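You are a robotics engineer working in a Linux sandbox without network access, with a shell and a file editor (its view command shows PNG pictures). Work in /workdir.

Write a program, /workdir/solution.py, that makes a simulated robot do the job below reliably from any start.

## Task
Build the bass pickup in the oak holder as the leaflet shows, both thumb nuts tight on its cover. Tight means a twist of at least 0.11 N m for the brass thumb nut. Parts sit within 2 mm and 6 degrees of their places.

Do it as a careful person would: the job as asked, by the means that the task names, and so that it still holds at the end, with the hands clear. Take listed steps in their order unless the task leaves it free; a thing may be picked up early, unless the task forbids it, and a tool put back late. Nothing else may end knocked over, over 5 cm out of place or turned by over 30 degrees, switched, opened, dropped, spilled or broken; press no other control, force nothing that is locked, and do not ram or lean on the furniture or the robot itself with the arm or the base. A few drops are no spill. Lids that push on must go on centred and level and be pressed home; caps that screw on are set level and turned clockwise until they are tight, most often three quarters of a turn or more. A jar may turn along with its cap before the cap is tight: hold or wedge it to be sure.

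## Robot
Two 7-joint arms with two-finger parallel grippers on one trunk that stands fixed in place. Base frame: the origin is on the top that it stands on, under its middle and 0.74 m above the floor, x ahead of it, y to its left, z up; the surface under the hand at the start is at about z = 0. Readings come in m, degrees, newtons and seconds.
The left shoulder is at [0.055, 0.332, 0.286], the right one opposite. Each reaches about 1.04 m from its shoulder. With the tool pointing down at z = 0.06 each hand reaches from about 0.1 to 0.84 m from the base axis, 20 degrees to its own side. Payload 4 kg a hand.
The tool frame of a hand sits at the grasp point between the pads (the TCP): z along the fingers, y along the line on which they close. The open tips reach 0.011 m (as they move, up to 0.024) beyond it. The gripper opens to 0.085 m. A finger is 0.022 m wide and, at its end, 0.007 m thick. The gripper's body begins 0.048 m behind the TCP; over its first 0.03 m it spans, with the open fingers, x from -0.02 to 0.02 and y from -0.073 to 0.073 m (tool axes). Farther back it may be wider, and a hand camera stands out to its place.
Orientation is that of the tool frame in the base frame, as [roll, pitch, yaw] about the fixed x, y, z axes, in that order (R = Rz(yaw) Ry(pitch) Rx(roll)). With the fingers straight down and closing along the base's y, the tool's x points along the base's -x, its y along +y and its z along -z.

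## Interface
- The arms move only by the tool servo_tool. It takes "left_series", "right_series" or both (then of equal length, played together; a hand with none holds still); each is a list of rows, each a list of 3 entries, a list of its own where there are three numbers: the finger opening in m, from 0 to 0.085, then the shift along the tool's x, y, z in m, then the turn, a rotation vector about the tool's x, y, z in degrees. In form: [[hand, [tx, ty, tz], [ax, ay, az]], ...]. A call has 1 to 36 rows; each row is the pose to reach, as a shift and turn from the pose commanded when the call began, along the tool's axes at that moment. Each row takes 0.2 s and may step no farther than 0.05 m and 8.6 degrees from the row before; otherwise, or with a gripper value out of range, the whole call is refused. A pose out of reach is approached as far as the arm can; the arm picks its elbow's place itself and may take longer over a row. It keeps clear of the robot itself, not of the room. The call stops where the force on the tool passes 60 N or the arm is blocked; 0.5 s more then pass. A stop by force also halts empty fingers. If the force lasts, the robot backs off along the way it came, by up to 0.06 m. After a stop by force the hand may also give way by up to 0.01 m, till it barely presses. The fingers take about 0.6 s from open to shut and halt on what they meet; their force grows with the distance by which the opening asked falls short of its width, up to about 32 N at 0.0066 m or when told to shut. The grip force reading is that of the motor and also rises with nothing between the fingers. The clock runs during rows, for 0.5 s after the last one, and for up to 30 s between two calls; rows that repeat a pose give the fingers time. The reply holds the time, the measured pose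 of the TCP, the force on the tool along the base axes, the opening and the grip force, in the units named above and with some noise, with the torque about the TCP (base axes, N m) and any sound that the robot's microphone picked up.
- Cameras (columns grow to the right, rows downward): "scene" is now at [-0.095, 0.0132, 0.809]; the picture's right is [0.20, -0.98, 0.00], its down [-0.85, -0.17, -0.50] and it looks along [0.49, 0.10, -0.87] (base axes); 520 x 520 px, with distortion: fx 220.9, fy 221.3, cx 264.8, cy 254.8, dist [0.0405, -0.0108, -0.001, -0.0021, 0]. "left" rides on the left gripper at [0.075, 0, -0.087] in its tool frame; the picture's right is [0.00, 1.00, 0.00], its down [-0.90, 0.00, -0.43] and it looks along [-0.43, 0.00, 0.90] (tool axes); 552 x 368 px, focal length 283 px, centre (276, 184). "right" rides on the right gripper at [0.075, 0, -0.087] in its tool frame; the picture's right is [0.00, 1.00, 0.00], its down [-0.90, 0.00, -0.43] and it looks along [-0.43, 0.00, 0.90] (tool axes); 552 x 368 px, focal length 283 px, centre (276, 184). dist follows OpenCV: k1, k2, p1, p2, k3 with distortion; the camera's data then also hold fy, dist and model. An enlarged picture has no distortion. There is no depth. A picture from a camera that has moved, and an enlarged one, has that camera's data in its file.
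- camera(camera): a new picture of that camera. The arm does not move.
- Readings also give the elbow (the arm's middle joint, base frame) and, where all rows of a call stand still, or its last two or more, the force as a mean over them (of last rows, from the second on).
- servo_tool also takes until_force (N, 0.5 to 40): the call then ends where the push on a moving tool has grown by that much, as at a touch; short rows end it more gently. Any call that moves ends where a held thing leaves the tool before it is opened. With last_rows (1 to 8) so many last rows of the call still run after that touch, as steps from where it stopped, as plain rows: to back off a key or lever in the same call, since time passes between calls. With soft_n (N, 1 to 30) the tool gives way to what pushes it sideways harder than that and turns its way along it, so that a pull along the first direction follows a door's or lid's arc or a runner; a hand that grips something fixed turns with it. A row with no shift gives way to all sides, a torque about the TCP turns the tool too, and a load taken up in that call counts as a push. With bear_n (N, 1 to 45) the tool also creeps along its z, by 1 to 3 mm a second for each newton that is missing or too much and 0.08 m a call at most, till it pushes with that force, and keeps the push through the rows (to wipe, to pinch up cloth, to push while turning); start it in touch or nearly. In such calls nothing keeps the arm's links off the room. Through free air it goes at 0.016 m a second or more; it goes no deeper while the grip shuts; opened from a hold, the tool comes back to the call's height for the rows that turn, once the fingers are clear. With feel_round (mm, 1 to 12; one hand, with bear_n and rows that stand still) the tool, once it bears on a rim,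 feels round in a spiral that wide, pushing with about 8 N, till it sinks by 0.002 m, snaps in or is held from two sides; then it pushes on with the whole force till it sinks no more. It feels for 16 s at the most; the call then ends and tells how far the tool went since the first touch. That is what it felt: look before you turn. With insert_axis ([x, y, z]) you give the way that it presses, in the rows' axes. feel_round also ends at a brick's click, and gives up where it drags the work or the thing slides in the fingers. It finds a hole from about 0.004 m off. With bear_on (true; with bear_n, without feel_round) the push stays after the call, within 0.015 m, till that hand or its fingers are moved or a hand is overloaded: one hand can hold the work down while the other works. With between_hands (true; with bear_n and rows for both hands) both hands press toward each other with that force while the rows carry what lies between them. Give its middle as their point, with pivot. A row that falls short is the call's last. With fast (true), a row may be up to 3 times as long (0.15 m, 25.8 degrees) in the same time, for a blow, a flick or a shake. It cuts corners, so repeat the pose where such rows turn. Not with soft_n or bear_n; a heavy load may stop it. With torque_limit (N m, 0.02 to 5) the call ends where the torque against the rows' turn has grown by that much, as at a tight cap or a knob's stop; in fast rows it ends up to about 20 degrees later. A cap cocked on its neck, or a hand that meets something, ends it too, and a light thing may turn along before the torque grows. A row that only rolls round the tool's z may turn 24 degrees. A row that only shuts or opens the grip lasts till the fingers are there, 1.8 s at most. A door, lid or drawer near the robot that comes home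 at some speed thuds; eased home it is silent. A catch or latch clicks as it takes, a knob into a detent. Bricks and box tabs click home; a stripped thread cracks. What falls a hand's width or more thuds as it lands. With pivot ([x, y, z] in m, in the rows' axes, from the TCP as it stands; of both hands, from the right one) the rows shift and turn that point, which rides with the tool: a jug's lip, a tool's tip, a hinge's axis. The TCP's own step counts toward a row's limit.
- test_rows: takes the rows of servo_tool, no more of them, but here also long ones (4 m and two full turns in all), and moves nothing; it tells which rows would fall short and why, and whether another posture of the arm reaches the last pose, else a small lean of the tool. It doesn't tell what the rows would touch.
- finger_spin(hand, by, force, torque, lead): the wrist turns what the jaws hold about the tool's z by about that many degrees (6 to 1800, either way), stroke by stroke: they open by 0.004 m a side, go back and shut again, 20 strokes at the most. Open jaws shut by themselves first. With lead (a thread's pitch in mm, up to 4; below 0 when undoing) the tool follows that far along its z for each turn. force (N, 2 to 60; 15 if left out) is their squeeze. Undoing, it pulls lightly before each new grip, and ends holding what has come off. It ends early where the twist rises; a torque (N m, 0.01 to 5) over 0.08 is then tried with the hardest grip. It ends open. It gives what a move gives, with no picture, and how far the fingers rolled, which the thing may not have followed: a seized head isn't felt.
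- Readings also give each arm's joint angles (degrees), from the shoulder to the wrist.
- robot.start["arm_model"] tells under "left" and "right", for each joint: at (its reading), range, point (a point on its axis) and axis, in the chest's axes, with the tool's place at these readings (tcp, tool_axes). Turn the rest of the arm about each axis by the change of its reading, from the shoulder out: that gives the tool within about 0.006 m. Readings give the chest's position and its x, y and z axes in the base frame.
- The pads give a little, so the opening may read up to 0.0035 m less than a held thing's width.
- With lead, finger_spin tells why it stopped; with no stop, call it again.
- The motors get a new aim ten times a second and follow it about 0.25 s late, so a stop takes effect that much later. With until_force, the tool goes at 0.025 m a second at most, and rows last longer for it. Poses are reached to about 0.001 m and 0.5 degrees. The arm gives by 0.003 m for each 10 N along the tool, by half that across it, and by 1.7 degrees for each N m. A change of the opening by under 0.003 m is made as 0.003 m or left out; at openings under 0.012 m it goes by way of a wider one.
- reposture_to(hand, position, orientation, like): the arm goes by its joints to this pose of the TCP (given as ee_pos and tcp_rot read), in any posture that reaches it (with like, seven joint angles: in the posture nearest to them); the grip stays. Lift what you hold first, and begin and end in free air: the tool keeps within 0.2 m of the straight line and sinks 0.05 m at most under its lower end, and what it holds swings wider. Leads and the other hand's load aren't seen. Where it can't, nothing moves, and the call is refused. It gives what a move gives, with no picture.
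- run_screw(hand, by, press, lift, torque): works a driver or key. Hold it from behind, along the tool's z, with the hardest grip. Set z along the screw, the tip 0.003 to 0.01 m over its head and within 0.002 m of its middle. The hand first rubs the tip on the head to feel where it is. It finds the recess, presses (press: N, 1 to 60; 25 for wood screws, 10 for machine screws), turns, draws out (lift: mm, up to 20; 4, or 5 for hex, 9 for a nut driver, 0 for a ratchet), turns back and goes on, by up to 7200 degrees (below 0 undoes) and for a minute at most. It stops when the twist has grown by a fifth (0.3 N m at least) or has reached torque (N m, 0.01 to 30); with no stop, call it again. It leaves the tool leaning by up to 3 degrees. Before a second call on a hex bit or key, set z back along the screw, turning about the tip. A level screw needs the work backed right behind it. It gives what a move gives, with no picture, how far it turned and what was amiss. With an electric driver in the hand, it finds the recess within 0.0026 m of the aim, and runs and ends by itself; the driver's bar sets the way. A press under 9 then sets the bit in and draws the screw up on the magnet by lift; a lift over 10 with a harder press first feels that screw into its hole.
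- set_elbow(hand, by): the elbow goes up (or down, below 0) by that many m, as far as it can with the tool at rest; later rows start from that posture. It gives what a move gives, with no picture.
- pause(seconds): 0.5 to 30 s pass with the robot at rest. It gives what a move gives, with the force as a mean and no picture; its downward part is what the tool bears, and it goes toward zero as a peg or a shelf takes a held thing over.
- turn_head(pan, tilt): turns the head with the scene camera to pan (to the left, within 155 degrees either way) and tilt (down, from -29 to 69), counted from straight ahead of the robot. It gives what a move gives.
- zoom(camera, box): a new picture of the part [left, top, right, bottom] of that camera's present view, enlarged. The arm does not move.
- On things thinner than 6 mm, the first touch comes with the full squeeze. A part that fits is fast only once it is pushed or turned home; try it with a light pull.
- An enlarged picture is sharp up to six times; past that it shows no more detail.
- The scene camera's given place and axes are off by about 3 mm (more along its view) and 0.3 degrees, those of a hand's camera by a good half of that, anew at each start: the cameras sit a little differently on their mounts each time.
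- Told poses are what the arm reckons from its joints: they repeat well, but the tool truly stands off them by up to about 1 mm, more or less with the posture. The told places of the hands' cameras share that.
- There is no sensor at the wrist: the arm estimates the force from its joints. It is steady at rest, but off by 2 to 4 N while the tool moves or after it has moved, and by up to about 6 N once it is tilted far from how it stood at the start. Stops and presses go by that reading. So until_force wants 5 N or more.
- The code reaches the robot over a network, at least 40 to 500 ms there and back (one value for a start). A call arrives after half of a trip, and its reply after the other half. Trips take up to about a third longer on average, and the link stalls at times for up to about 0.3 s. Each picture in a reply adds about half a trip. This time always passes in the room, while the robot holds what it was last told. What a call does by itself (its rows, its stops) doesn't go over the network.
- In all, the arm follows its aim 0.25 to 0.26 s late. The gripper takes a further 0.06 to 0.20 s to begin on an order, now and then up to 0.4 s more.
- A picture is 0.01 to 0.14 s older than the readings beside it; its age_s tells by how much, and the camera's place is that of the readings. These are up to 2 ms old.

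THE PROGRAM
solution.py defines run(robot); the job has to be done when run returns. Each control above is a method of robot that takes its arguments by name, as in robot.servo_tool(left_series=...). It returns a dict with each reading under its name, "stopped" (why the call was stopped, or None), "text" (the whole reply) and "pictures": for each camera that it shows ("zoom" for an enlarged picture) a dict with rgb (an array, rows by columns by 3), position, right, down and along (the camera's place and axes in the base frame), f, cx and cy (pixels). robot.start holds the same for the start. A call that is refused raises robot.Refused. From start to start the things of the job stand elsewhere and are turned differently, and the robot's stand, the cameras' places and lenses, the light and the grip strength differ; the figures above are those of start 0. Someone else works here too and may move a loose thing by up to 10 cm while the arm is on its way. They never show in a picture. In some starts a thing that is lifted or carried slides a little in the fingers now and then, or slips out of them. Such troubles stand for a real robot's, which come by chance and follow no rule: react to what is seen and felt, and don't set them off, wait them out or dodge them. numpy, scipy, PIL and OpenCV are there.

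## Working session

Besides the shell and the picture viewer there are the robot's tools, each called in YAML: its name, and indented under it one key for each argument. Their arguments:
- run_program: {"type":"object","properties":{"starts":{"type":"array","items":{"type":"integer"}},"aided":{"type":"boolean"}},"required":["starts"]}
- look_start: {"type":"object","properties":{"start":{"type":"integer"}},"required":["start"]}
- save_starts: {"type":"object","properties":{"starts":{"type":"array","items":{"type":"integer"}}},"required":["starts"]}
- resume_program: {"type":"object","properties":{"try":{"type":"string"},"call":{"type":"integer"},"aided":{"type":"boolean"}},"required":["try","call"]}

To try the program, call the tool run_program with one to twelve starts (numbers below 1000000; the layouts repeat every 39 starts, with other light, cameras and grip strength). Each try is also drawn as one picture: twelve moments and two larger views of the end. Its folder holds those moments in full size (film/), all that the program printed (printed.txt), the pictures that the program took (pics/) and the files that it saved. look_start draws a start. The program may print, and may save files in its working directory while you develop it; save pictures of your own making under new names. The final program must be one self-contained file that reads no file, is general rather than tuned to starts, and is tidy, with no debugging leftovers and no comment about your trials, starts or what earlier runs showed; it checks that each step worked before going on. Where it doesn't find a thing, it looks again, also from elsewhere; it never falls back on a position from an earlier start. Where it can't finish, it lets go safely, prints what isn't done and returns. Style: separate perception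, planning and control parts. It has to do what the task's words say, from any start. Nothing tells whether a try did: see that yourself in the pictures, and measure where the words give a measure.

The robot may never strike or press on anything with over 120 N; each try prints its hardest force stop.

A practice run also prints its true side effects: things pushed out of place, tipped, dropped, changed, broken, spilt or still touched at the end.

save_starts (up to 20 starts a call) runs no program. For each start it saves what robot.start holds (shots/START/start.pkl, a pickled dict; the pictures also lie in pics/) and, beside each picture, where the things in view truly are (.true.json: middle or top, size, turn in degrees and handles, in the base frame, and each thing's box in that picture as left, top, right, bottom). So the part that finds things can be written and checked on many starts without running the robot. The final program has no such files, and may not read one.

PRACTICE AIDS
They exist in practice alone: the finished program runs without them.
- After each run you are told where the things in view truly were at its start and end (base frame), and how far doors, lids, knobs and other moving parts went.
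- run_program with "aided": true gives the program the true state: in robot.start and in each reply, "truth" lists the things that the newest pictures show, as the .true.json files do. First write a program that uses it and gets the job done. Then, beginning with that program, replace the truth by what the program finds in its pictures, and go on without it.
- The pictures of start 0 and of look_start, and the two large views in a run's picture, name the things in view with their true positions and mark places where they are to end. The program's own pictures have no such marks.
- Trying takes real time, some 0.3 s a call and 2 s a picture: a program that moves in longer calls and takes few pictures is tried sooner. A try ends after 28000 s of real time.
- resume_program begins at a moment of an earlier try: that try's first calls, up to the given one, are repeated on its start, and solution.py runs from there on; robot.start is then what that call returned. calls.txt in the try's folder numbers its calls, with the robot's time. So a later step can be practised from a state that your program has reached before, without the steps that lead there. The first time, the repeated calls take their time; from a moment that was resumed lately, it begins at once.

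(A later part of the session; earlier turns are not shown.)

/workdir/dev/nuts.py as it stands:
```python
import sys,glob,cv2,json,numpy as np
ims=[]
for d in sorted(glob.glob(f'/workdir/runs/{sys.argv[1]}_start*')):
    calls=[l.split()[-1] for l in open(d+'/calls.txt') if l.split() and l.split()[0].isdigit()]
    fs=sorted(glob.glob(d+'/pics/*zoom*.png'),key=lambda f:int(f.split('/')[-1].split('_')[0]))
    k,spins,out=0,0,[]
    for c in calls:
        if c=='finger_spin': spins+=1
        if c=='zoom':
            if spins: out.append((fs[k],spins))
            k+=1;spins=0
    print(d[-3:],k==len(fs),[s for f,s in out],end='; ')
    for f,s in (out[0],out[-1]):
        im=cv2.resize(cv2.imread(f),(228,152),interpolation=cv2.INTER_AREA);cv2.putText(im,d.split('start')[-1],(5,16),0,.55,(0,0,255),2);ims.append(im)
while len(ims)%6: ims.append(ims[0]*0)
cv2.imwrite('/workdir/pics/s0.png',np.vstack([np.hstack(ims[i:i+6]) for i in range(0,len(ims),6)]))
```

run_program:
  starts: [177,178,179,180,181,182,183,184,197,207,214,215]

```text
start 177: the program ran to its end; ended at 1487 s after 452 calls; force stops 0; side effects: none; picture: runs/063_start177/film.png
truly, at the start (base frame, m): pickup base plate middle [0.117, -0.1, 0.019], turned -160.0 degrees; bar magnet middle [0.424, 0.017, 0.003], turned -179.0 degrees; wound coil middle [0.489, 0.381, 0.007], turned -13.0 degrees; bar magnet middle [0.457, -0.059, 0.003], turned 162.0 degrees; wound coil middle [0.463, 0.125, 0.007], turned -72.0 degrees; steel pole middle [0.432, 0.213, 0.01], turned -106.0 degrees; steel pole middle [0.349, 0.219, 0.01], turned 48.0 degrees; steel pole middle [0.269, 0.041, 0.01], turned -25.0 degrees; steel pole middle [0.352, 0.381, 0.01], turned -57.0 degrees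; steel pole middle [0.28, 0.073, 0.01], turned -84.0 degrees; steel pole middle [0.414, -0.106, 0.01], turned -89.0 degrees; pickup cover middle [0.305, -0.093, 0.012], turned -166.0 degrees; pole block middle [0.259, 0.292, 0.006], turned -90.0 degrees; pickup leaflet middle [0.618, 0.077, 0.133], turned -90.0 degrees; burnt valve middle [0.296, -0.351, 0.063], turned -105.0 degrees; output valve middle [0.242, -0.351, 0.063], turned -62.0 degrees
truly, at the end (base frame, m): pickup base plate middle [0.334, 0.077, 0.035], turned -90.0 degrees; bar magnet middle [0.346, 0.077, 0.024], turned -90.0 degrees; wound coil middle [0.322, 0.077, 0.035], turned -90.0 degrees; bar magnet middle [0.322, 0.077, 0.024], turned -90.0 degrees; wound coil middle [0.346, 0.077, 0.035], turned -90.0 degrees; steel pole middle [0.346, 0.113, 0.037], turned -124.0 degrees; steel pole middle [0.322, 0.078, 0.037], turned -169.0 degrees; steel pole middle [0.346, 0.095, 0.037], turned 35.0 degrees; steel pole middle [0.346, 0.06, 0.037], turned 34.0 degrees; steel pole middle [0.322, 0.114, 0.037], turned -34.0 degrees; steel pole middle [0.346, 0.042, 0.037], turned 12.0 degrees; steel pole middle [0.322, 0.096, 0.037], turned -169.0 degrees; steel pole middle [0.346, 0.078, 0.037], turned -12.0 degrees; steel pole middle [0.322, 0.06, 0.037], turned 79.0 degrees; steel pole middle [0.322, 0.042, 0.037], turned -56.0 degrees; pickup cover middle [0.334, 0.077, 0.033], turned -90.0 degrees
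The pickup is built and both thumb nuts are tight.

start 178: the program ran to its end; ended at 2026 s after 610 calls; force stops 0; side effects: none; picture: runs/063_start178/film.png
truly, at the start (base frame, m): pickup base plate middle [0.141, -0.108, 0.019], turned 78.0 degrees; bar magnet middle [0.251, -0.024, 0.003], turned 108.0 degrees; wound coil middle [0.38, 0.297, 0.007], turned 89.0 degrees; bar magnet middle [0.466, 0.074, 0.003], turned 132.0 degrees; wound coil middle [0.208, 0.097, 0.007], turned -115.0 degrees; steel pole middle [0.322, 0.357, 0.01], turned -177.0 degrees; steel pole middle [0.264, 0.086, 0.01], turned -161.0 degrees; steel pole middle [0.442, 0.178, 0.01], turned 141.0 degrees; steel pole middle [0.474, 0.148, 0.01], turned -174.0 degrees; steel pole middle [0.382, 0.396, 0.01], turned 174.0 degrees; steel pole middle [0.403, 0.1, 0.01], turned -102.0 degrees; steel pole middle [0.445, 0.348, 0.01], turned -111.0 degrees; steel pole middle [0.418, 0.064, 0.01], turned 164.0 degrees; steel pole middle [0.266, 0.148, 0.01], turned -172.0 degrees; pickup cover middle [0.408, -0.221, 0.012], turned -6.0 degrees; brass thumb nut middle [0.426, 0.232, 0.006], turned -82.0 degrees
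truly, at the end (base frame, m): pickup base plate middle [0.334, 0.077, 0.035], turned 90.0 degrees; bar magnet middle [0.346, 0.076, 0.024], turned 90.0 degrees; wound coil middle [0.322, 0.077, 0.035], turned 90.0 degrees; wound coil middle [0.346, 0.077, 0.035], turned -90.0 degrees; steel pole middle [0.322, 0.113, 0.037], turned 33.0 degrees; steel pole middle [0.346, 0.04, 0.037], turned 124.0 degrees; steel pole middle [0.346, 0.112, 0.037], turned 146.0 degrees; steel pole middle [0.322, 0.041, 0.037], turned -161.0 degrees; steel pole middle [0.322, 0.095, 0.037], turned 147.0 degrees; steel pole middle [0.322, 0.059, 0.037], turned -101.0 degrees; steel pole middle [0.346, 0.058, 0.037], turned -34.0 degrees; steel pole middle [0.322, 0.077, 0.037], turned 146.0 degrees; steel pole middle [0.346, 0.094, 0.037], turned 167.0 degrees; steel pole middle [0.346, 0.076, 0.037], turned -124.0 degrees; pickup cover middle [0.335, 0.076, 0.033], turned 90.0 degrees; brass thumb nut middle [0.335, 0.013, 0.051], turned 73.0 degrees
Setback at the near pole 4: the pole has slipped out of the fingers.
Setback at the near pole 5: the pole has slipped out of the fingers.
Setback at the near pole 5: the fingers did not get hold of the pole.
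Setback at the cover: the cover has slipped out of the fingers.
The pickup is built and both thumb nuts are tight.

start 179: the program ran to its end; ended at 1603 s after 504 calls; force stops 0; side effects: none; picture: runs/063_start179/film.png
truly, at the start (base frame, m): pickup base plate middle [0.038, 0.183, 0.019], turned -166.0 degrees; bar magnet middle [0.285, 0.073, 0.003], turned -169.0 degrees; wound coil middle [0.224, 0.308, 0.007], turned -139.0 degrees; bar magnet middle [0.391, 0.114, 0.003], turned -79.0 degrees; wound coil middle [0.462, 0.207, 0.007], turned 76.0 degrees; steel pole middle [0.417, 0.239, 0.01], turned 83.0 degrees; steel pole middle [0.414, 0.342, 0.01], turned -94.0 degrees; steel pole middle [0.477, 0.553, 0.01], turned 133.0 degrees; steel pole middle [0.474, 0.511, 0.01], turned -177.0 degrees; steel pole middle [0.415, 0.39, 0.01], turned 51.0 degrees; steel pole middle [0.428, 0.602, 0.01], turned -65.0 degrees; steel pole middle [0.39, 0.546, 0.01], turned 123.0 degrees; pickup cover middle [0.51, -0.032, 0.012], turned 6.0 degrees; brass thumb nut middle [0.351, 0.497, 0.006], turned 167.0 degrees; burnt valve middle [0.296, -0.151, 0.063], turned -105.0 degrees; output valve middle [0.242, -0.151, 0.063], turned -62.0 degrees
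truly, at the end (base frame, m): pickup base plate middle [0.334, 0.277, 0.035], turned 90.0 degrees; wound coil middle [0.346, 0.277, 0.035], turned -90.0 degrees; bar magnet middle [0.346, 0.278, 0.024], turned -90.0 degrees; wound coil middle [0.322, 0.277, 0.035], turned 90.0 degrees; steel pole middle [0.346, 0.241, 0.037], turned 10.0 degrees; steel pole middle [0.346, 0.277, 0.037], turned -169.0 degrees; steel pole middle [0.322, 0.296, 0.037], turned 168.0 degrees; steel pole middle [0.322, 0.241, 0.037], turned 168.0 degrees; steel pole middle [0.322, 0.26, 0.037], turned -13.0 degrees; steel pole middle [0.346, 0.295, 0.037], turned 34.0 degrees; steel pole middle [0.322, 0.277, 0.037], turned -61.0 degrees; steel pole middle [0.346, 0.259, 0.037], turned 11.0 degrees; steel pole middle [0.346, 0.313, 0.037], turned 101.0 degrees; steel pole middle [0.322, 0.313, 0.037], turned -144.0 degrees; pickup cover middle [0.334, 0.277, 0.033], turned 90.0 degrees; brass thumb nut middle [0.334, 0.341, 0.051], turned 35.0 degrees
Setback at the near pole 2: the left arm was stopped on its way.
Setback at the near pole 2: the pole has slipped out of the fingers.
Setback at the near pole 3: the pole has gone from its place.
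The pickup is built and both thumb nuts are tight.

start 180: the program ran to its end; ended at 1518 s after 488 calls; force stops 0; side effects: none; picture: runs/063_start180/film.png
truly, at the start (base frame, m): pickup base plate middle [0.211, -0.028, 0.019], turned -169.0 degrees; bar magnet middle [0.429, -0.175, 0.003], turned 149.0 degrees; wound coil middle [0.186, 0.207, 0.007], turned 14.0 degrees; bar magnet middle [0.172, 0.06, 0.003], turned -9.0 degrees; wound coil middle [0.398, 0.358, 0.007], turned 42.0 degrees; steel pole middle [0.158, 0.285, 0.01], turned 69.0 degrees; steel pole middle [0.263, 0.226, 0.01], turned -157.0 degrees; steel pole middle [0.255, 0.16, 0.01], turned 117.0 degrees; steel pole middle [0.265, 0.131, 0.01], turned 20.0 degrees; steel pole middle [0.239, 0.077, 0.01], turned 153.0 degrees; steel pole middle [0.455, 0.232, 0.01], turned -128.0 degrees; steel pole middle [0.336, 0.451, 0.01], turned -74.0 degrees; steel pole middle [0.395, -0.01, 0.01], turned 83.0 degrees; steel pole middle [0.436, 0.088, 0.01], turned 107.0 degrees; pickup cover middle [0.239, -0.147, 0.012], turned 2.0 degrees; brass thumb nut middle [0.385, 0.234, 0.006], turned 6.0 degrees
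truly, at the end (base frame, m): pickup base plate middle [0.334, 0.127, 0.035], turned -90.0 degrees; wound coil middle [0.346, 0.127, 0.035], turned -89.0 degrees; bar magnet middle [0.346, 0.128, 0.024], turned -89.0 degrees; wound coil middle [0.322, 0.127, 0.035], turned -89.0 degrees; steel pole middle [0.322, 0.145, 0.037], turned -11.0 degrees; steel pole middle [0.322, 0.127, 0.037], turned -165.0 degrees; steel pole middle [0.323, 0.109, 0.037], turned -78.0 degrees; steel pole middle [0.347, 0.11, 0.037], turned 124.0 degrees; steel pole middle [0.347, 0.092, 0.037], turned -33.0 degrees; steel pole middle [0.346, 0.127, 0.037], turned 169.0 degrees; steel pole middle [0.323, 0.091, 0.037], turned -158.0 degrees; steel pole middle [0.322, 0.163, 0.037], turned -101.0 degrees; steel pole middle [0.346, 0.163, 0.037], turned 102.0 degrees; steel pole middle [0.346, 0.145, 0.037], turned 102.0 degrees; pickup cover middle [0.335, 0.127, 0.033], turned 90.0 degrees; brass thumb nut middle [0.335, 0.063, 0.051], turned 148.0 degrees
Setback at the cover: the fingers did not get hold of the cover.
The pickup is built and both thumb nuts are tight.

start 181: the program ran to its end; ended at 1842 s after 489 calls; force stops 0; side effects: none; picture: runs/063_start181/film.png
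truly, at the start (base frame, m): pickup base plate middle [0.263, -0.105, 0.019], turned -87.0 degrees; bar magnet middle [0.217, 0.143, 0.003], turned 135.0 degrees; wound coil middle [0.453, 0.012, 0.007], turned -143.0 degrees; bar magnet middle [0.126, -0.116, 0.003], turned 91.0 degrees; wound coil middle [0.105, 0.219, 0.007], turned 116.0 degrees; steel pole middle [0.33, 0.222, 0.01], turned 108.0 degrees; steel pole middle [0.217, 0.07, 0.01], turned -101.0 degrees; steel pole middle [0.325, -0.028, 0.013], turned 135.0 degrees; steel pole middle [0.15, -0.03, 0.01], turned 133.0 degrees; steel pole middle [0.397, 0.246, 0.01], turned 136.0 degrees; steel pole middle [0.419, 0.365, 0.01], turned -37.0 degrees; steel pole middle [0.195, 0.407, 0.01], turned -3.0 degrees; steel pole middle [0.162, 0.307, 0.01], turned -94.0 degrees; steel pole middle [0.423, 0.109, 0.01], turned -10.0 degrees; pickup cover middle [0.417, -0.162, 0.012], turned 36.0 degrees; brass thumb nut middle [0.36, 0.245, 0.006], turned -97.0 degrees
truly, at the end (base frame, m): pickup base plate middle [0.334, 0.078, 0.035], turned -90.0 degrees; bar magnet middle [0.346, 0.077, 0.024], turned 90.0 degrees; wound coil middle [0.346, 0.077, 0.035], turned -90.0 degrees; wound coil middle [0.322, 0.077, 0.035], turned 90.0 degrees; steel pole middle [0.346, 0.077, 0.037], turned 101.0 degrees; steel pole middle [0.322, 0.041, 0.037], turned -71.0 degrees; steel pole middle [0.346, 0.06, 0.037], turned -120.0 degrees; steel pole middle [0.322, 0.113, 0.037], turned 131.0 degrees; steel pole middle [0.346, 0.113, 0.037], turned 101.0 degrees; steel pole middle [0.346, 0.096, 0.037], turned 139.0 degrees; steel pole middle [0.322, 0.059, 0.037], turned -79.0 degrees; steel pole middle [0.322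, 0.095, 0.037], turned 121.0 degrees; steel pole middle [0.322, 0.077, 0.037], turned 167.0 degrees; steel pole middle [0.346, 0.041, 0.037], turned 62.0 degrees; pickup cover middle [0.334, 0.077, 0.033], turned 90.0 degrees; brass thumb nut middle [0.334, 0.142, 0.051], turned -164.0 degrees
The pickup is built and both thumb nuts are tight.

start 182: the program ran to its end; ended at 1532 s after 487 calls; force stops 0; side effects: none; picture: runs/063_start182/film.png
truly, at the start (base frame, m): pickup base plate middle [0.23, -0.014, 0.019], turned 85.0 degrees; bar magnet middle [0.196, 0.139, 0.003], turned 22.0 degrees; bar magnet middle [0.391, 0.4, 0.003], turned 144.0 degrees; wound coil middle [0.437, 0.202, 0.007], turned -158.0 degrees; steel pole middle [0.427, 0.5, 0.01], turned 90.0 degrees; steel pole middle [0.354, 0.148, 0.01], turned -17.0 degrees; steel pole middle [0.341, 0.457, 0.01], turned 46.0 degrees; steel pole middle [0.335, 0.538, 0.01], turned -56.0 degrees; steel pole middle [0.47, 0.391, 0.01], turned -42.0 degrees; steel pole middle [0.306, 0.595, 0.01], turned 7.0 degrees; steel pole middle [0.261, 0.331, 0.01], turned 15.0 degrees; pickup cover middle [0.35, 0.026, 0.012], turned -108.0 degrees; brass thumb nut middle [0.231, 0.278, 0.006], turned -83.0 degrees; burnt valve middle [0.296, -0.151, 0.063], turned -105.0 degrees; output valve middle [0.242, -0.151, 0.063], turned -62.0 degrees; burnt valve middle [0.296, -0.215, 0.063], turned -55.0 degrees
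truly, at the end (base frame, m): pickup base plate middle [0.334, 0.277, 0.035], turned 90.0 degrees; bar magnet middle [0.346, 0.277, 0.024], turned -90.0 degrees; wound coil middle [0.322, 0.277, 0.035], turned -90.0 degrees; bar magnet middle [0.322, 0.278, 0.024], turned 90.0 degrees; wound coil middle [0.346, 0.277, 0.035], turned -91.0 degrees; steel pole middle [0.346, 0.295, 0.037], turned 79.0 degrees; steel pole middle [0.346, 0.241, 0.037], turned -79.0 degrees; steel pole middle [0.323, 0.277, 0.037], turned -73.0 degrees; steel pole middle [0.346, 0.277, 0.037], turned 34.0 degrees; steel pole middle [0.347, 0.313, 0.037], turned -80.0 degrees; steel pole middle [0.322, 0.314, 0.037], turned -34.0 degrees; steel pole middle [0.346, 0.259, 0.037], turned 10.0 degrees; steel pole middle [0.323, 0.295, 0.037], turned -25.0 degrees; steel pole middle [0.322, 0.241, 0.037], turned 79.0 degrees; pickup cover middle [0.334, 0.277, 0.033], turned -90.0 degrees; brass thumb nut middle [0.333, 0.213, 0.051], turned -123.0 degrees
Setback at the right thumb nut: the fingers did not get hold of the thumb nut.
The pickup is built and both thumb nuts are tight.

start 183: the program ran to its end; ended at 1656 s after 509 calls; force stops 0; side effects: none; picture: runs/063_start183/film.png
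truly, at the start (base frame, m): pickup base plate middle [0.21, 0.285, 0.019], turned 58.0 degrees; bar magnet middle [0.129, 0.674, 0.003], turned 105.0 degrees; wound coil middle [0.35, 0.842, 0.007], turned -94.0 degrees; bar magnet middle [0.436, 0.617, 0.003], turned 70.0 degrees; wound coil middle [0.424, 0.78, 0.007], turned -133.0 degrees; steel pole middle [0.404, 0.703, 0.01], turned 13.0 degrees; steel pole middle [0.222, 0.6, 0.01], turned 39.0 degrees; steel pole middle [0.399, 0.875, 0.01], turned -118.0 degrees; steel pole middle [0.065, 0.766, 0.01], turned -142.0 degrees; steel pole middle [0.429, 0.529, 0.01], turned -123.0 degrees; steel pole middle [0.146, 0.754, 0.01], turned 35.0 degrees; steel pole middle [0.259, 0.644, 0.01], turned 106.0 degrees; steel pole middle [0.137, 0.633, 0.016], turned -73.0 degrees; steel pole middle [0.278, 0.606, 0.01], turned -157.0 degrees; steel pole middle [0.338, 0.75, 0.01], turned -111.0 degrees; pickup cover middle [0.326, 0.369, 0.012], turned -97.0 degrees
truly, at the end (base frame, m): pickup base plate middle [0.334, 0.577, 0.035], turned -90.0 degrees; bar magnet middle [0.323, 0.577, 0.024], turned 90.0 degrees; wound coil middle [0.323, 0.577, 0.035], turned 90.0 degrees; bar magnet middle [0.347, 0.576, 0.024], turned 90.0 degrees; wound coil middle [0.347, 0.577, 0.035], turned 90.0 degrees; steel pole middle [0.347, 0.612, 0.037], turned -9.0 degrees; steel pole middle [0.347, 0.594, 0.037], turned 29.0 degrees; steel pole middle [0.322, 0.612, 0.037], turned -146.0 degrees; steel pole middle [0.323, 0.594, 0.037], turned -168.0 degrees; steel pole middle [0.346, 0.576, 0.037], turned -101.0 degrees; steel pole middle [0.323, 0.576, 0.037], turned 11.0 degrees; steel pole middle [0.347, 0.558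, 0.037], turned 95.0 degrees; steel pole middle [0.323, 0.558, 0.037], turned -101.0 degrees; steel pole middle [0.347, 0.54, 0.037], turned 117.0 degrees; steel pole middle [0.323, 0.54, 0.037], turned -123.0 degrees; pickup cover middle [0.334, 0.576, 0.033], turned -90.0 degrees
Setback at the near magnet: the fingers did not get hold of the magnet.
Setback at the near pole 2: the pole has gone from its place.
The pickup is built and both thumb nuts are tight.

start 184: the program ran to its end; ended at 1399 s after 445 calls; force stops 0; side effects: none; picture: runs/063_start184/film.png
truly, at the start (base frame, m): pickup base plate middle [0.191, -0.21, 0.019], turned 173.0 degrees; bar magnet middle [0.455, 0.019, 0.003], turned 134.0 degrees; wound coil middle [0.373, 0.274, 0.007], turned 4.0 degrees; bar magnet middle [0.431, -0.069, 0.003], turned 147.0 degrees; wound coil middle [0.443, 0.368, 0.007], turned -180.0 degrees; steel pole middle [0.414, 0.078, 0.01], turned 53.0 degrees; steel pole middle [0.524, 0.338, 0.01], turned 91.0 degrees; steel pole middle [0.422, 0.325, 0.01], turned 109.0 degrees; steel pole middle [0.462, 0.232, 0.01], turned -38.0 degrees; steel pole middle [0.48, 0.082, 0.01], turned -121.0 degrees; steel pole middle [0.396, 0.205, 0.01], turned -137.0 degrees; pickup cover middle [0.339, -0.137, 0.012], turned -84.0 degrees; brass thumb nut middle [0.199, -0.08, 0.006], turned 68.0 degrees; brass thumb nut middle [0.413, -0.175, 0.006], turned 10.0 degrees; pickup leaflet middle [0.619, 0.065, 0.133], turned -90.0 degrees; burnt valve middle [0.296, -0.351, 0.063], turned -105.0 degrees
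truly, at the end (base frame, m): pickup base plate middle [0.334, 0.078, 0.035], turned -90.0 degrees; bar magnet middle [0.346, 0.077, 0.024], turned 89.0 degrees; wound coil middle [0.346, 0.077, 0.035], turned -91.0 degrees; bar magnet middle [0.322, 0.078, 0.024], turned 89.0 degrees; wound coil middle [0.322, 0.078, 0.035], turned -90.0 degrees; steel pole middle [0.346, 0.041, 0.037], turned -35.0 degrees; steel pole middle [0.346, 0.077, 0.037], turned 6.0 degrees; steel pole middle [0.322, 0.078, 0.037], turned 80.0 degrees; steel pole middle [0.322, 0.06, 0.037], turned 78.0 degrees; steel pole middle [0.322, 0.042, 0.037], turned -57.0 degrees; steel pole middle [0.346, 0.113, 0.037], turned -94.0 degrees; steel pole middle [0.323, 0.096, 0.037], turned -33.0 degrees; steel pole middle [0.323, 0.114, 0.037], turned 160.0 degrees; steel pole middle [0.346, 0.095, 0.037], turned -149.0 degrees; pickup cover middle [0.335, 0.077, 0.033], turned -91.0 degrees; brass thumb nut middle [0.334, 0.142, 0.051], turned 87.0 degrees
The pickup is built and both thumb nuts are tight.

start 197: the program ran to its end; ended at 1664 s after 478 calls; force stops 0; side effects: none; picture: runs/063_start197/film.png
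truly, at the start (base frame, m): pickup base plate middle [0.436, -0.105, 0.019], turned 111.0 degrees; bar magnet middle [0.448, 0.124, 0.003], turned 164.0 degrees; wound coil middle [0.426, 0.051, 0.007], turned 156.0 degrees; bar magnet middle [0.48, -0.255, 0.003], turned 18.0 degrees; wound coil middle [0.48, 0.373, 0.007], turned -138.0 degrees; steel pole middle [0.423, 0.253, 0.01], turned -176.0 degrees; steel pole middle [0.336, 0.315, 0.01], turned 94.0 degrees; steel pole middle [0.19, 0.232, 0.01], turned -170.0 degrees; steel pole middle [0.381, 0.188, 0.01], turned 85.0 degrees; steel pole middle [0.246, 0.101, 0.01], turned -161.0 degrees; steel pole middle [0.451, 0.142, 0.005], turned 162.0 degrees; steel pole middle [0.249, 0.07, 0.01], turned -102.0 degrees; steel pole middle [0.368, 0.327, 0.01], turned 39.0 degrees; steel pole middle [0.337, 0.219, 0.01], turned -156.0 degrees; steel pole middle [0.215, -0.05, 0.01], turned 42.0 degrees; pickup cover middle [0.245, -0.157, 0.012], turned -102.0 degrees
truly, at the end (base frame, m): pickup base plate middle [0.334, 0.078, 0.035], turned 90.0 degrees; bar magnet middle [0.322, 0.078, 0.024], turned 89.0 degrees; wound coil middle [0.322, 0.078, 0.035], turned 90.0 degrees; wound coil middle [0.346, 0.078, 0.035], turned 90.0 degrees; steel pole middle [0.322, 0.042, 0.037], turned 169.0 degrees; steel pole middle [0.322, 0.06, 0.037], turned 101.0 degrees; steel pole middle [0.322, 0.096, 0.037], turned -105.0 degrees; steel pole middle [0.345, 0.078, 0.037], turned 79.0 degrees; steel pole middle [0.345, 0.06, 0.037], turned -146.0 degrees; steel pole middle [0.322, 0.114, 0.037], turned 8.0 degrees; steel pole middle [0.345, 0.042, 0.037], turned -57.0 degrees; steel pole middle [0.322, 0.078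, 0.037], turned 24.0 degrees; steel pole middle [0.346, 0.096, 0.037], turned 169.0 degrees; steel pole middle [0.346, 0.114, 0.037], turned 78.0 degrees; pickup cover middle [0.334, 0.077, 0.033], turned -90.0 degrees; brass thumb nut middle [0.334, 0.014, 0.051], turned -14.0 degrees
Setback at the far coil: the coil has gone from its place.
The pickup is built and both thumb nuts are tight.

start 207: the program ran to its end; ended at 1984 s after 551 calls; force stops 0; side effects: none; picture: runs/063_start207/film.png
truly, at the start (base frame, m): pickup base plate middle [0.161, 0.113, 0.019], turned 88.0 degrees; bar magnet middle [0.475, 0.368, 0.003], turned 82.0 degrees; wound coil middle [0.061, 0.478, 0.007], turned -85.0 degrees; bar magnet middle [0.404, 0.116, 0.003], turned 69.0 degrees; wound coil middle [0.402, 0.448, 0.007], turned -89.0 degrees; steel pole middle [0.451, 0.291, 0.01], turned 150.0 degrees; steel pole middle [0.447, 0.205, 0.01], turned -122.0 degrees; steel pole middle [0.442, 0.57, 0.01], turned -77.0 degrees; steel pole middle [0.448, 0.249, 0.01], turned -158.0 degrees; steel pole middle [0.451, 0.342, 0.005], turned 84.0 degrees; pickup cover middle [0.291, 0.031, 0.012], turned 80.0 degrees; brass thumb nut middle [0.269, 0.162, 0.006], turned -161.0 degrees; brass thumb nut middle [0.39, 0.22, 0.006], turned -113.0 degrees; burnt valve middle [0.296, -0.151, 0.063], turned -105.0 degrees; output valve middle [0.242, -0.151, 0.063], turned -62.0 degrees; burnt valve middle [0.296, -0.215, 0.063], turned -55.0 degrees
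truly, at the end (base frame, m): pickup base plate middle [0.334, 0.277, 0.035], turned 90.0 degrees; bar magnet middle [0.323, 0.276, 0.024], turned 90.0 degrees; wound coil middle [0.322, 0.276, 0.035], turned -90.0 degrees; bar magnet middle [0.347, 0.276, 0.024], turned 90.0 degrees; wound coil middle [0.346, 0.276, 0.035], turned -90.0 degrees; steel pole middle [0.346, 0.294, 0.037], turned -169.0 degrees; steel pole middle [0.347, 0.258, 0.037], turned 136.0 degrees; steel pole middle [0.322, 0.258, 0.037], turned -169.0 degrees; steel pole middle [0.346, 0.312, 0.037], turned -146.0 degrees; steel pole middle [0.347, 0.276, 0.037], turned -124.0 degrees; steel pole middle [0.322, 0.312, 0.037], turned 147.0 degrees; steel pole middle [0.323, 0.24, 0.037], turned -60.0 degrees; steel pole middle [0.347, 0.24, 0.037], turned 156.0 degrees; steel pole middle [0.322, 0.276, 0.037], turned -127.0 degrees; steel pole middle [0.323, 0.294, 0.037], turned -147.0 degrees; pickup cover middle [0.334, 0.276, 0.033], turned 91.0 degrees
Setback at the base plate: the base plate has slipped out of the fingers.
Setback at the far magnet: the magnet has slipped out of the fingers.
Setback at the near coil: the left arm was stopped on its way.
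Setback at the near coil: the coil has slipped out of the fingers.
The pickup is built and both thumb nuts are tight.

start 214: the program ran to its end; ended at 2019 s after 540 calls; force stops 0; side effects: none; picture: runs/063_start214/film.png
truly, at the start (base frame, m): pickup base plate middle [0.164, -0.17, 0.019], turned -151.0 degrees; bar magnet middle [0.416, 0.016, 0.003], turned -93.0 degrees; wound coil middle [0.388, 0.175, 0.007], turned 153.0 degrees; bar magnet middle [0.364, -0.11, 0.003], turned 121.0 degrees; wound coil middle [0.431, 0.393, 0.007], turned -35.0 degrees; steel pole middle [0.353, 0.413, 0.01], turned 157.0 degrees; steel pole middle [0.383, 0.113, 0.01], turned 29.0 degrees; steel pole middle [0.265, 0.234, 0.006], turned 87.0 degrees; steel pole middle [0.313, -0.001, 0.01], turned 6.0 degrees; steel pole middle [0.353, 0.088, 0.01], turned -31.0 degrees; steel pole middle [0.366, -0.017, 0.01], turned -146.0 degrees; pickup cover middle [0.289, -0.093, 0.012], turned -90.0 degrees; brass thumb nut middle [0.054, 0.059, 0.006], turned 138.0 degrees; brass thumb nut middle [0.127, 0.081, 0.006], turned -157.0 degrees; pickup leaflet middle [0.561, 0.11, 0.133], turned -93.0 degrees; pole block middle [0.209, 0.342, 0.006], turned -90.0 degrees
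truly, at the end (base frame, m): pickup base plate middle [0.284, 0.127, 0.035], turned -90.0 degrees; bar magnet middle [0.296, 0.126, 0.024], turned -90.0 degrees; wound coil middle [0.296, 0.126, 0.035], turned 90.0 degrees; wound coil middle [0.272, 0.127, 0.035], turned -90.0 degrees; steel pole middle [0.272, 0.145, 0.037], turned -169.0 degrees; steel pole middle [0.272, 0.127, 0.037], turned 114.0 degrees; steel pole middle [0.271, 0.109, 0.037], turned 102.0 degrees; steel pole middle [0.296, 0.144, 0.037], turned 32.0 degrees; steel pole middle [0.295, 0.108, 0.037], turned 11.0 degrees; steel pole middle [0.272, 0.163, 0.037], turned 24.0 degrees; steel pole middle [0.296, 0.126, 0.037], turned 11.0 degrees; steel pole middle [0.296, 0.091, 0.037], turned -95.0 degrees; steel pole middle [0.296, 0.163, 0.037], turned -126.0 degrees; pickup cover middle [0.284, 0.126, 0.033], turned -91.0 degrees; brass thumb nut middle [0.284, 0.191, 0.051], turned 117.0 degrees; brass thumb nut middle [0.283, 0.063, 0.051], turned 65.0 degrees
Setback at the base plate: the left arm was stopped on its way.
Setback at the base plate: the base plate has slipped out of the fingers.
Setback at the near pole 4: the pole has gone from its place.
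Setback at the near pole 4: the pole has gone from its place.
Setback at the near pole 4: the fingers did not get hold of the pole.
The pickup is built and both thumb nuts are tight.

start 215: the program ran to its end; ended at 1846 s after 543 calls; force stops 0; side effects: none; picture: runs/063_start215/film.png
truly, at the start (base frame, m): pickup base plate middle [0.112, -0.082, 0.019], turned -180.0 degrees; bar magnet middle [0.185, 0.225, 0.003], turned -45.0 degrees; wound coil middle [0.047, 0.442, 0.007], turned 127.0 degrees; bar magnet middle [0.384, 0.059, 0.003], turned -49.0 degrees; wound coil middle [0.442, 0.513, 0.007], turned 38.0 degrees; steel pole middle [0.391, 0.298, 0.01], turned 85.0 degrees; steel pole middle [0.332, 0.524, 0.01], turned 1.0 degrees; steel pole middle [0.269, 0.058, 0.01], turned -103.0 degrees; steel pole middle [0.34, 0.378, 0.01], turned 6.0 degrees; steel pole middle [0.427, 0.354, 0.01], turned -162.0 degrees; steel pole middle [0.342, 0.277, 0.01], turned -35.0 degrees; pickup cover middle [0.274, -0.051, 0.012], turned 112.0 degrees; brass thumb nut middle [0.359, 0.334, 0.006], turned -159.0 degrees; pickup leaflet middle [0.57, 0.226, 0.133], turned -90.0 degrees; burnt valve middle [0.246, -0.201, 0.063], turned -105.0 degrees; pole block middle [0.209, 0.442, 0.006], turned -90.0 degrees
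truly, at the end (base frame, m): pickup base plate middle [0.284, 0.227, 0.035], turned 90.0 degrees; wound coil middle [0.272, 0.227, 0.035], turned 90.0 degrees; wound coil middle [0.296, 0.226, 0.035], turned -90.0 degrees; steel pole middle [0.272, 0.227, 0.037], turned 146.0 degrees; steel pole middle [0.296, 0.208, 0.037], turned 57.0 degrees; steel pole middle [0.272, 0.191, 0.037], turned -34.0 degrees; steel pole middle [0.296, 0.244, 0.037], turned -81.0 degrees; steel pole middle [0.272, 0.263, 0.037], turned 124.0 degrees; steel pole middle [0.273, 0.245, 0.037], turned 105.0 degrees; steel pole middle [0.296, 0.226, 0.037], turned -29.0 degrees; steel pole middle [0.296, 0.262, 0.037], turned 169.0 degrees; steel pole middle [0.296, 0.19, 0.037], turned -124.0 degrees; pickup cover middle [0.284, 0.226, 0.033], turned 90.0 degrees; brass thumb nut middle [0.283, 0.163, 0.051], turned 78.0 degrees; brass thumb nut middle [0.284, 0.291, 0.051], turned 157.0 degrees
Setback at the near magnet: the magnet has gone from its place.
The pickup is built and both thumb nuts are tight.
```

```bash
cd /workdir && cmp solution.py runs/063_start177/solution.py && cat src/*.py | cmp - solution.py && echo "solution.py is the final build that was run" && python3 dev/nuts.py 063; echo; cat runs/063_start*/printed.txt | grep Setback | sed -E 's/.*: the //; s/(base plate|magnet|coil|pole|cover|thumb nut|left|right)/X/' | sort | uniq -c; grep -l slipped runs/063_start*/printed.txt | wc -l
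```

```text
solution.py is the final build that was run
177 True [21, 19]; 178 True [19, 19]; 179 True [19, 18]; 180 True [21, 19]; 181 True [19, 18]; 182 True [21, 19]; 183 True [19, 18]; 184 True [22, 19]; 197 True [18, 18]; 207 True [19, 18]; 214 True [19, 18]; 215 True [19, 18]; 
      3 X arm was stopped on its way.
      6 X has gone from its place.
      8 X has slipped out of the fingers.
      5 fingers did not get hold of the X.
4
```

View /workdir/pics/s0.png

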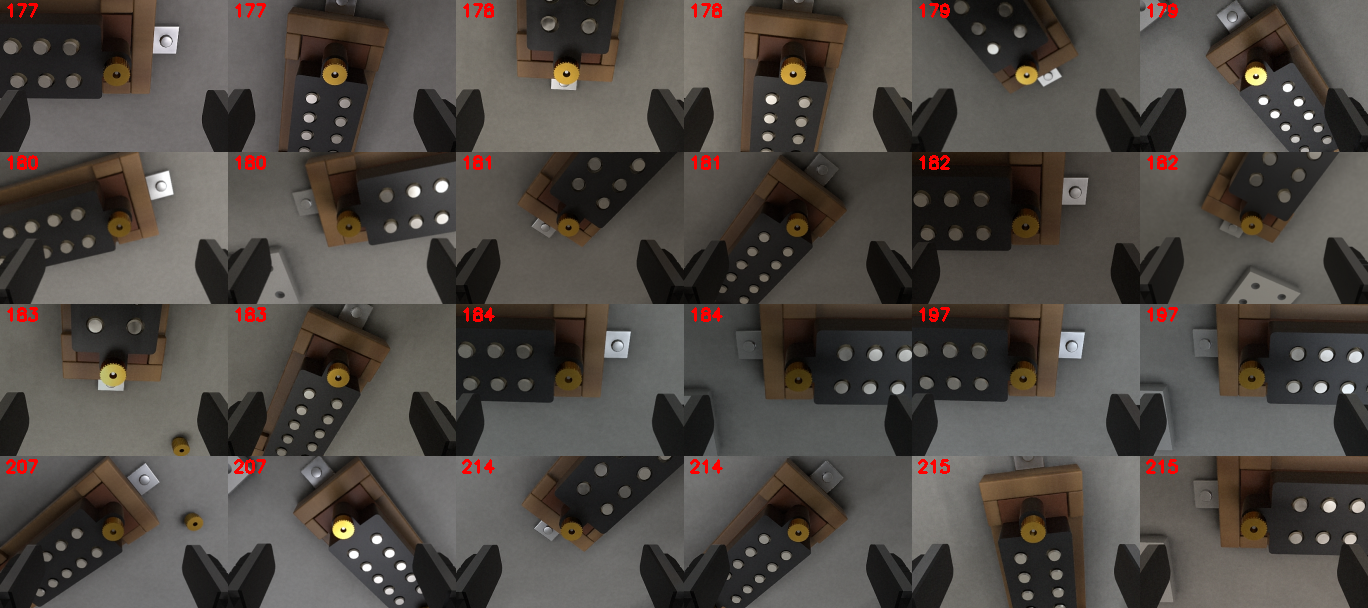

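View /workdir/runs/063_start207/film.png

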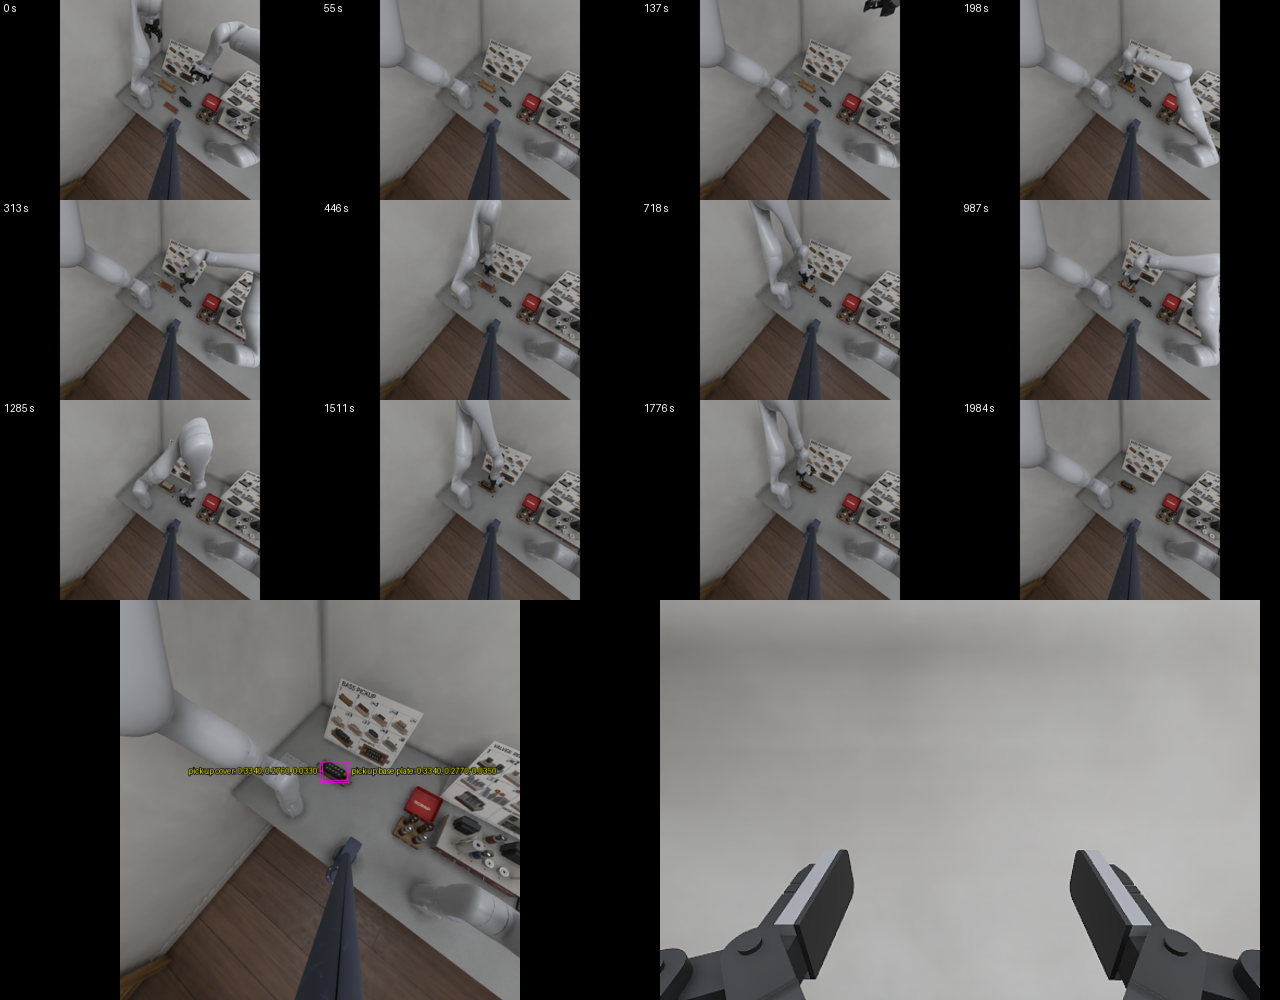

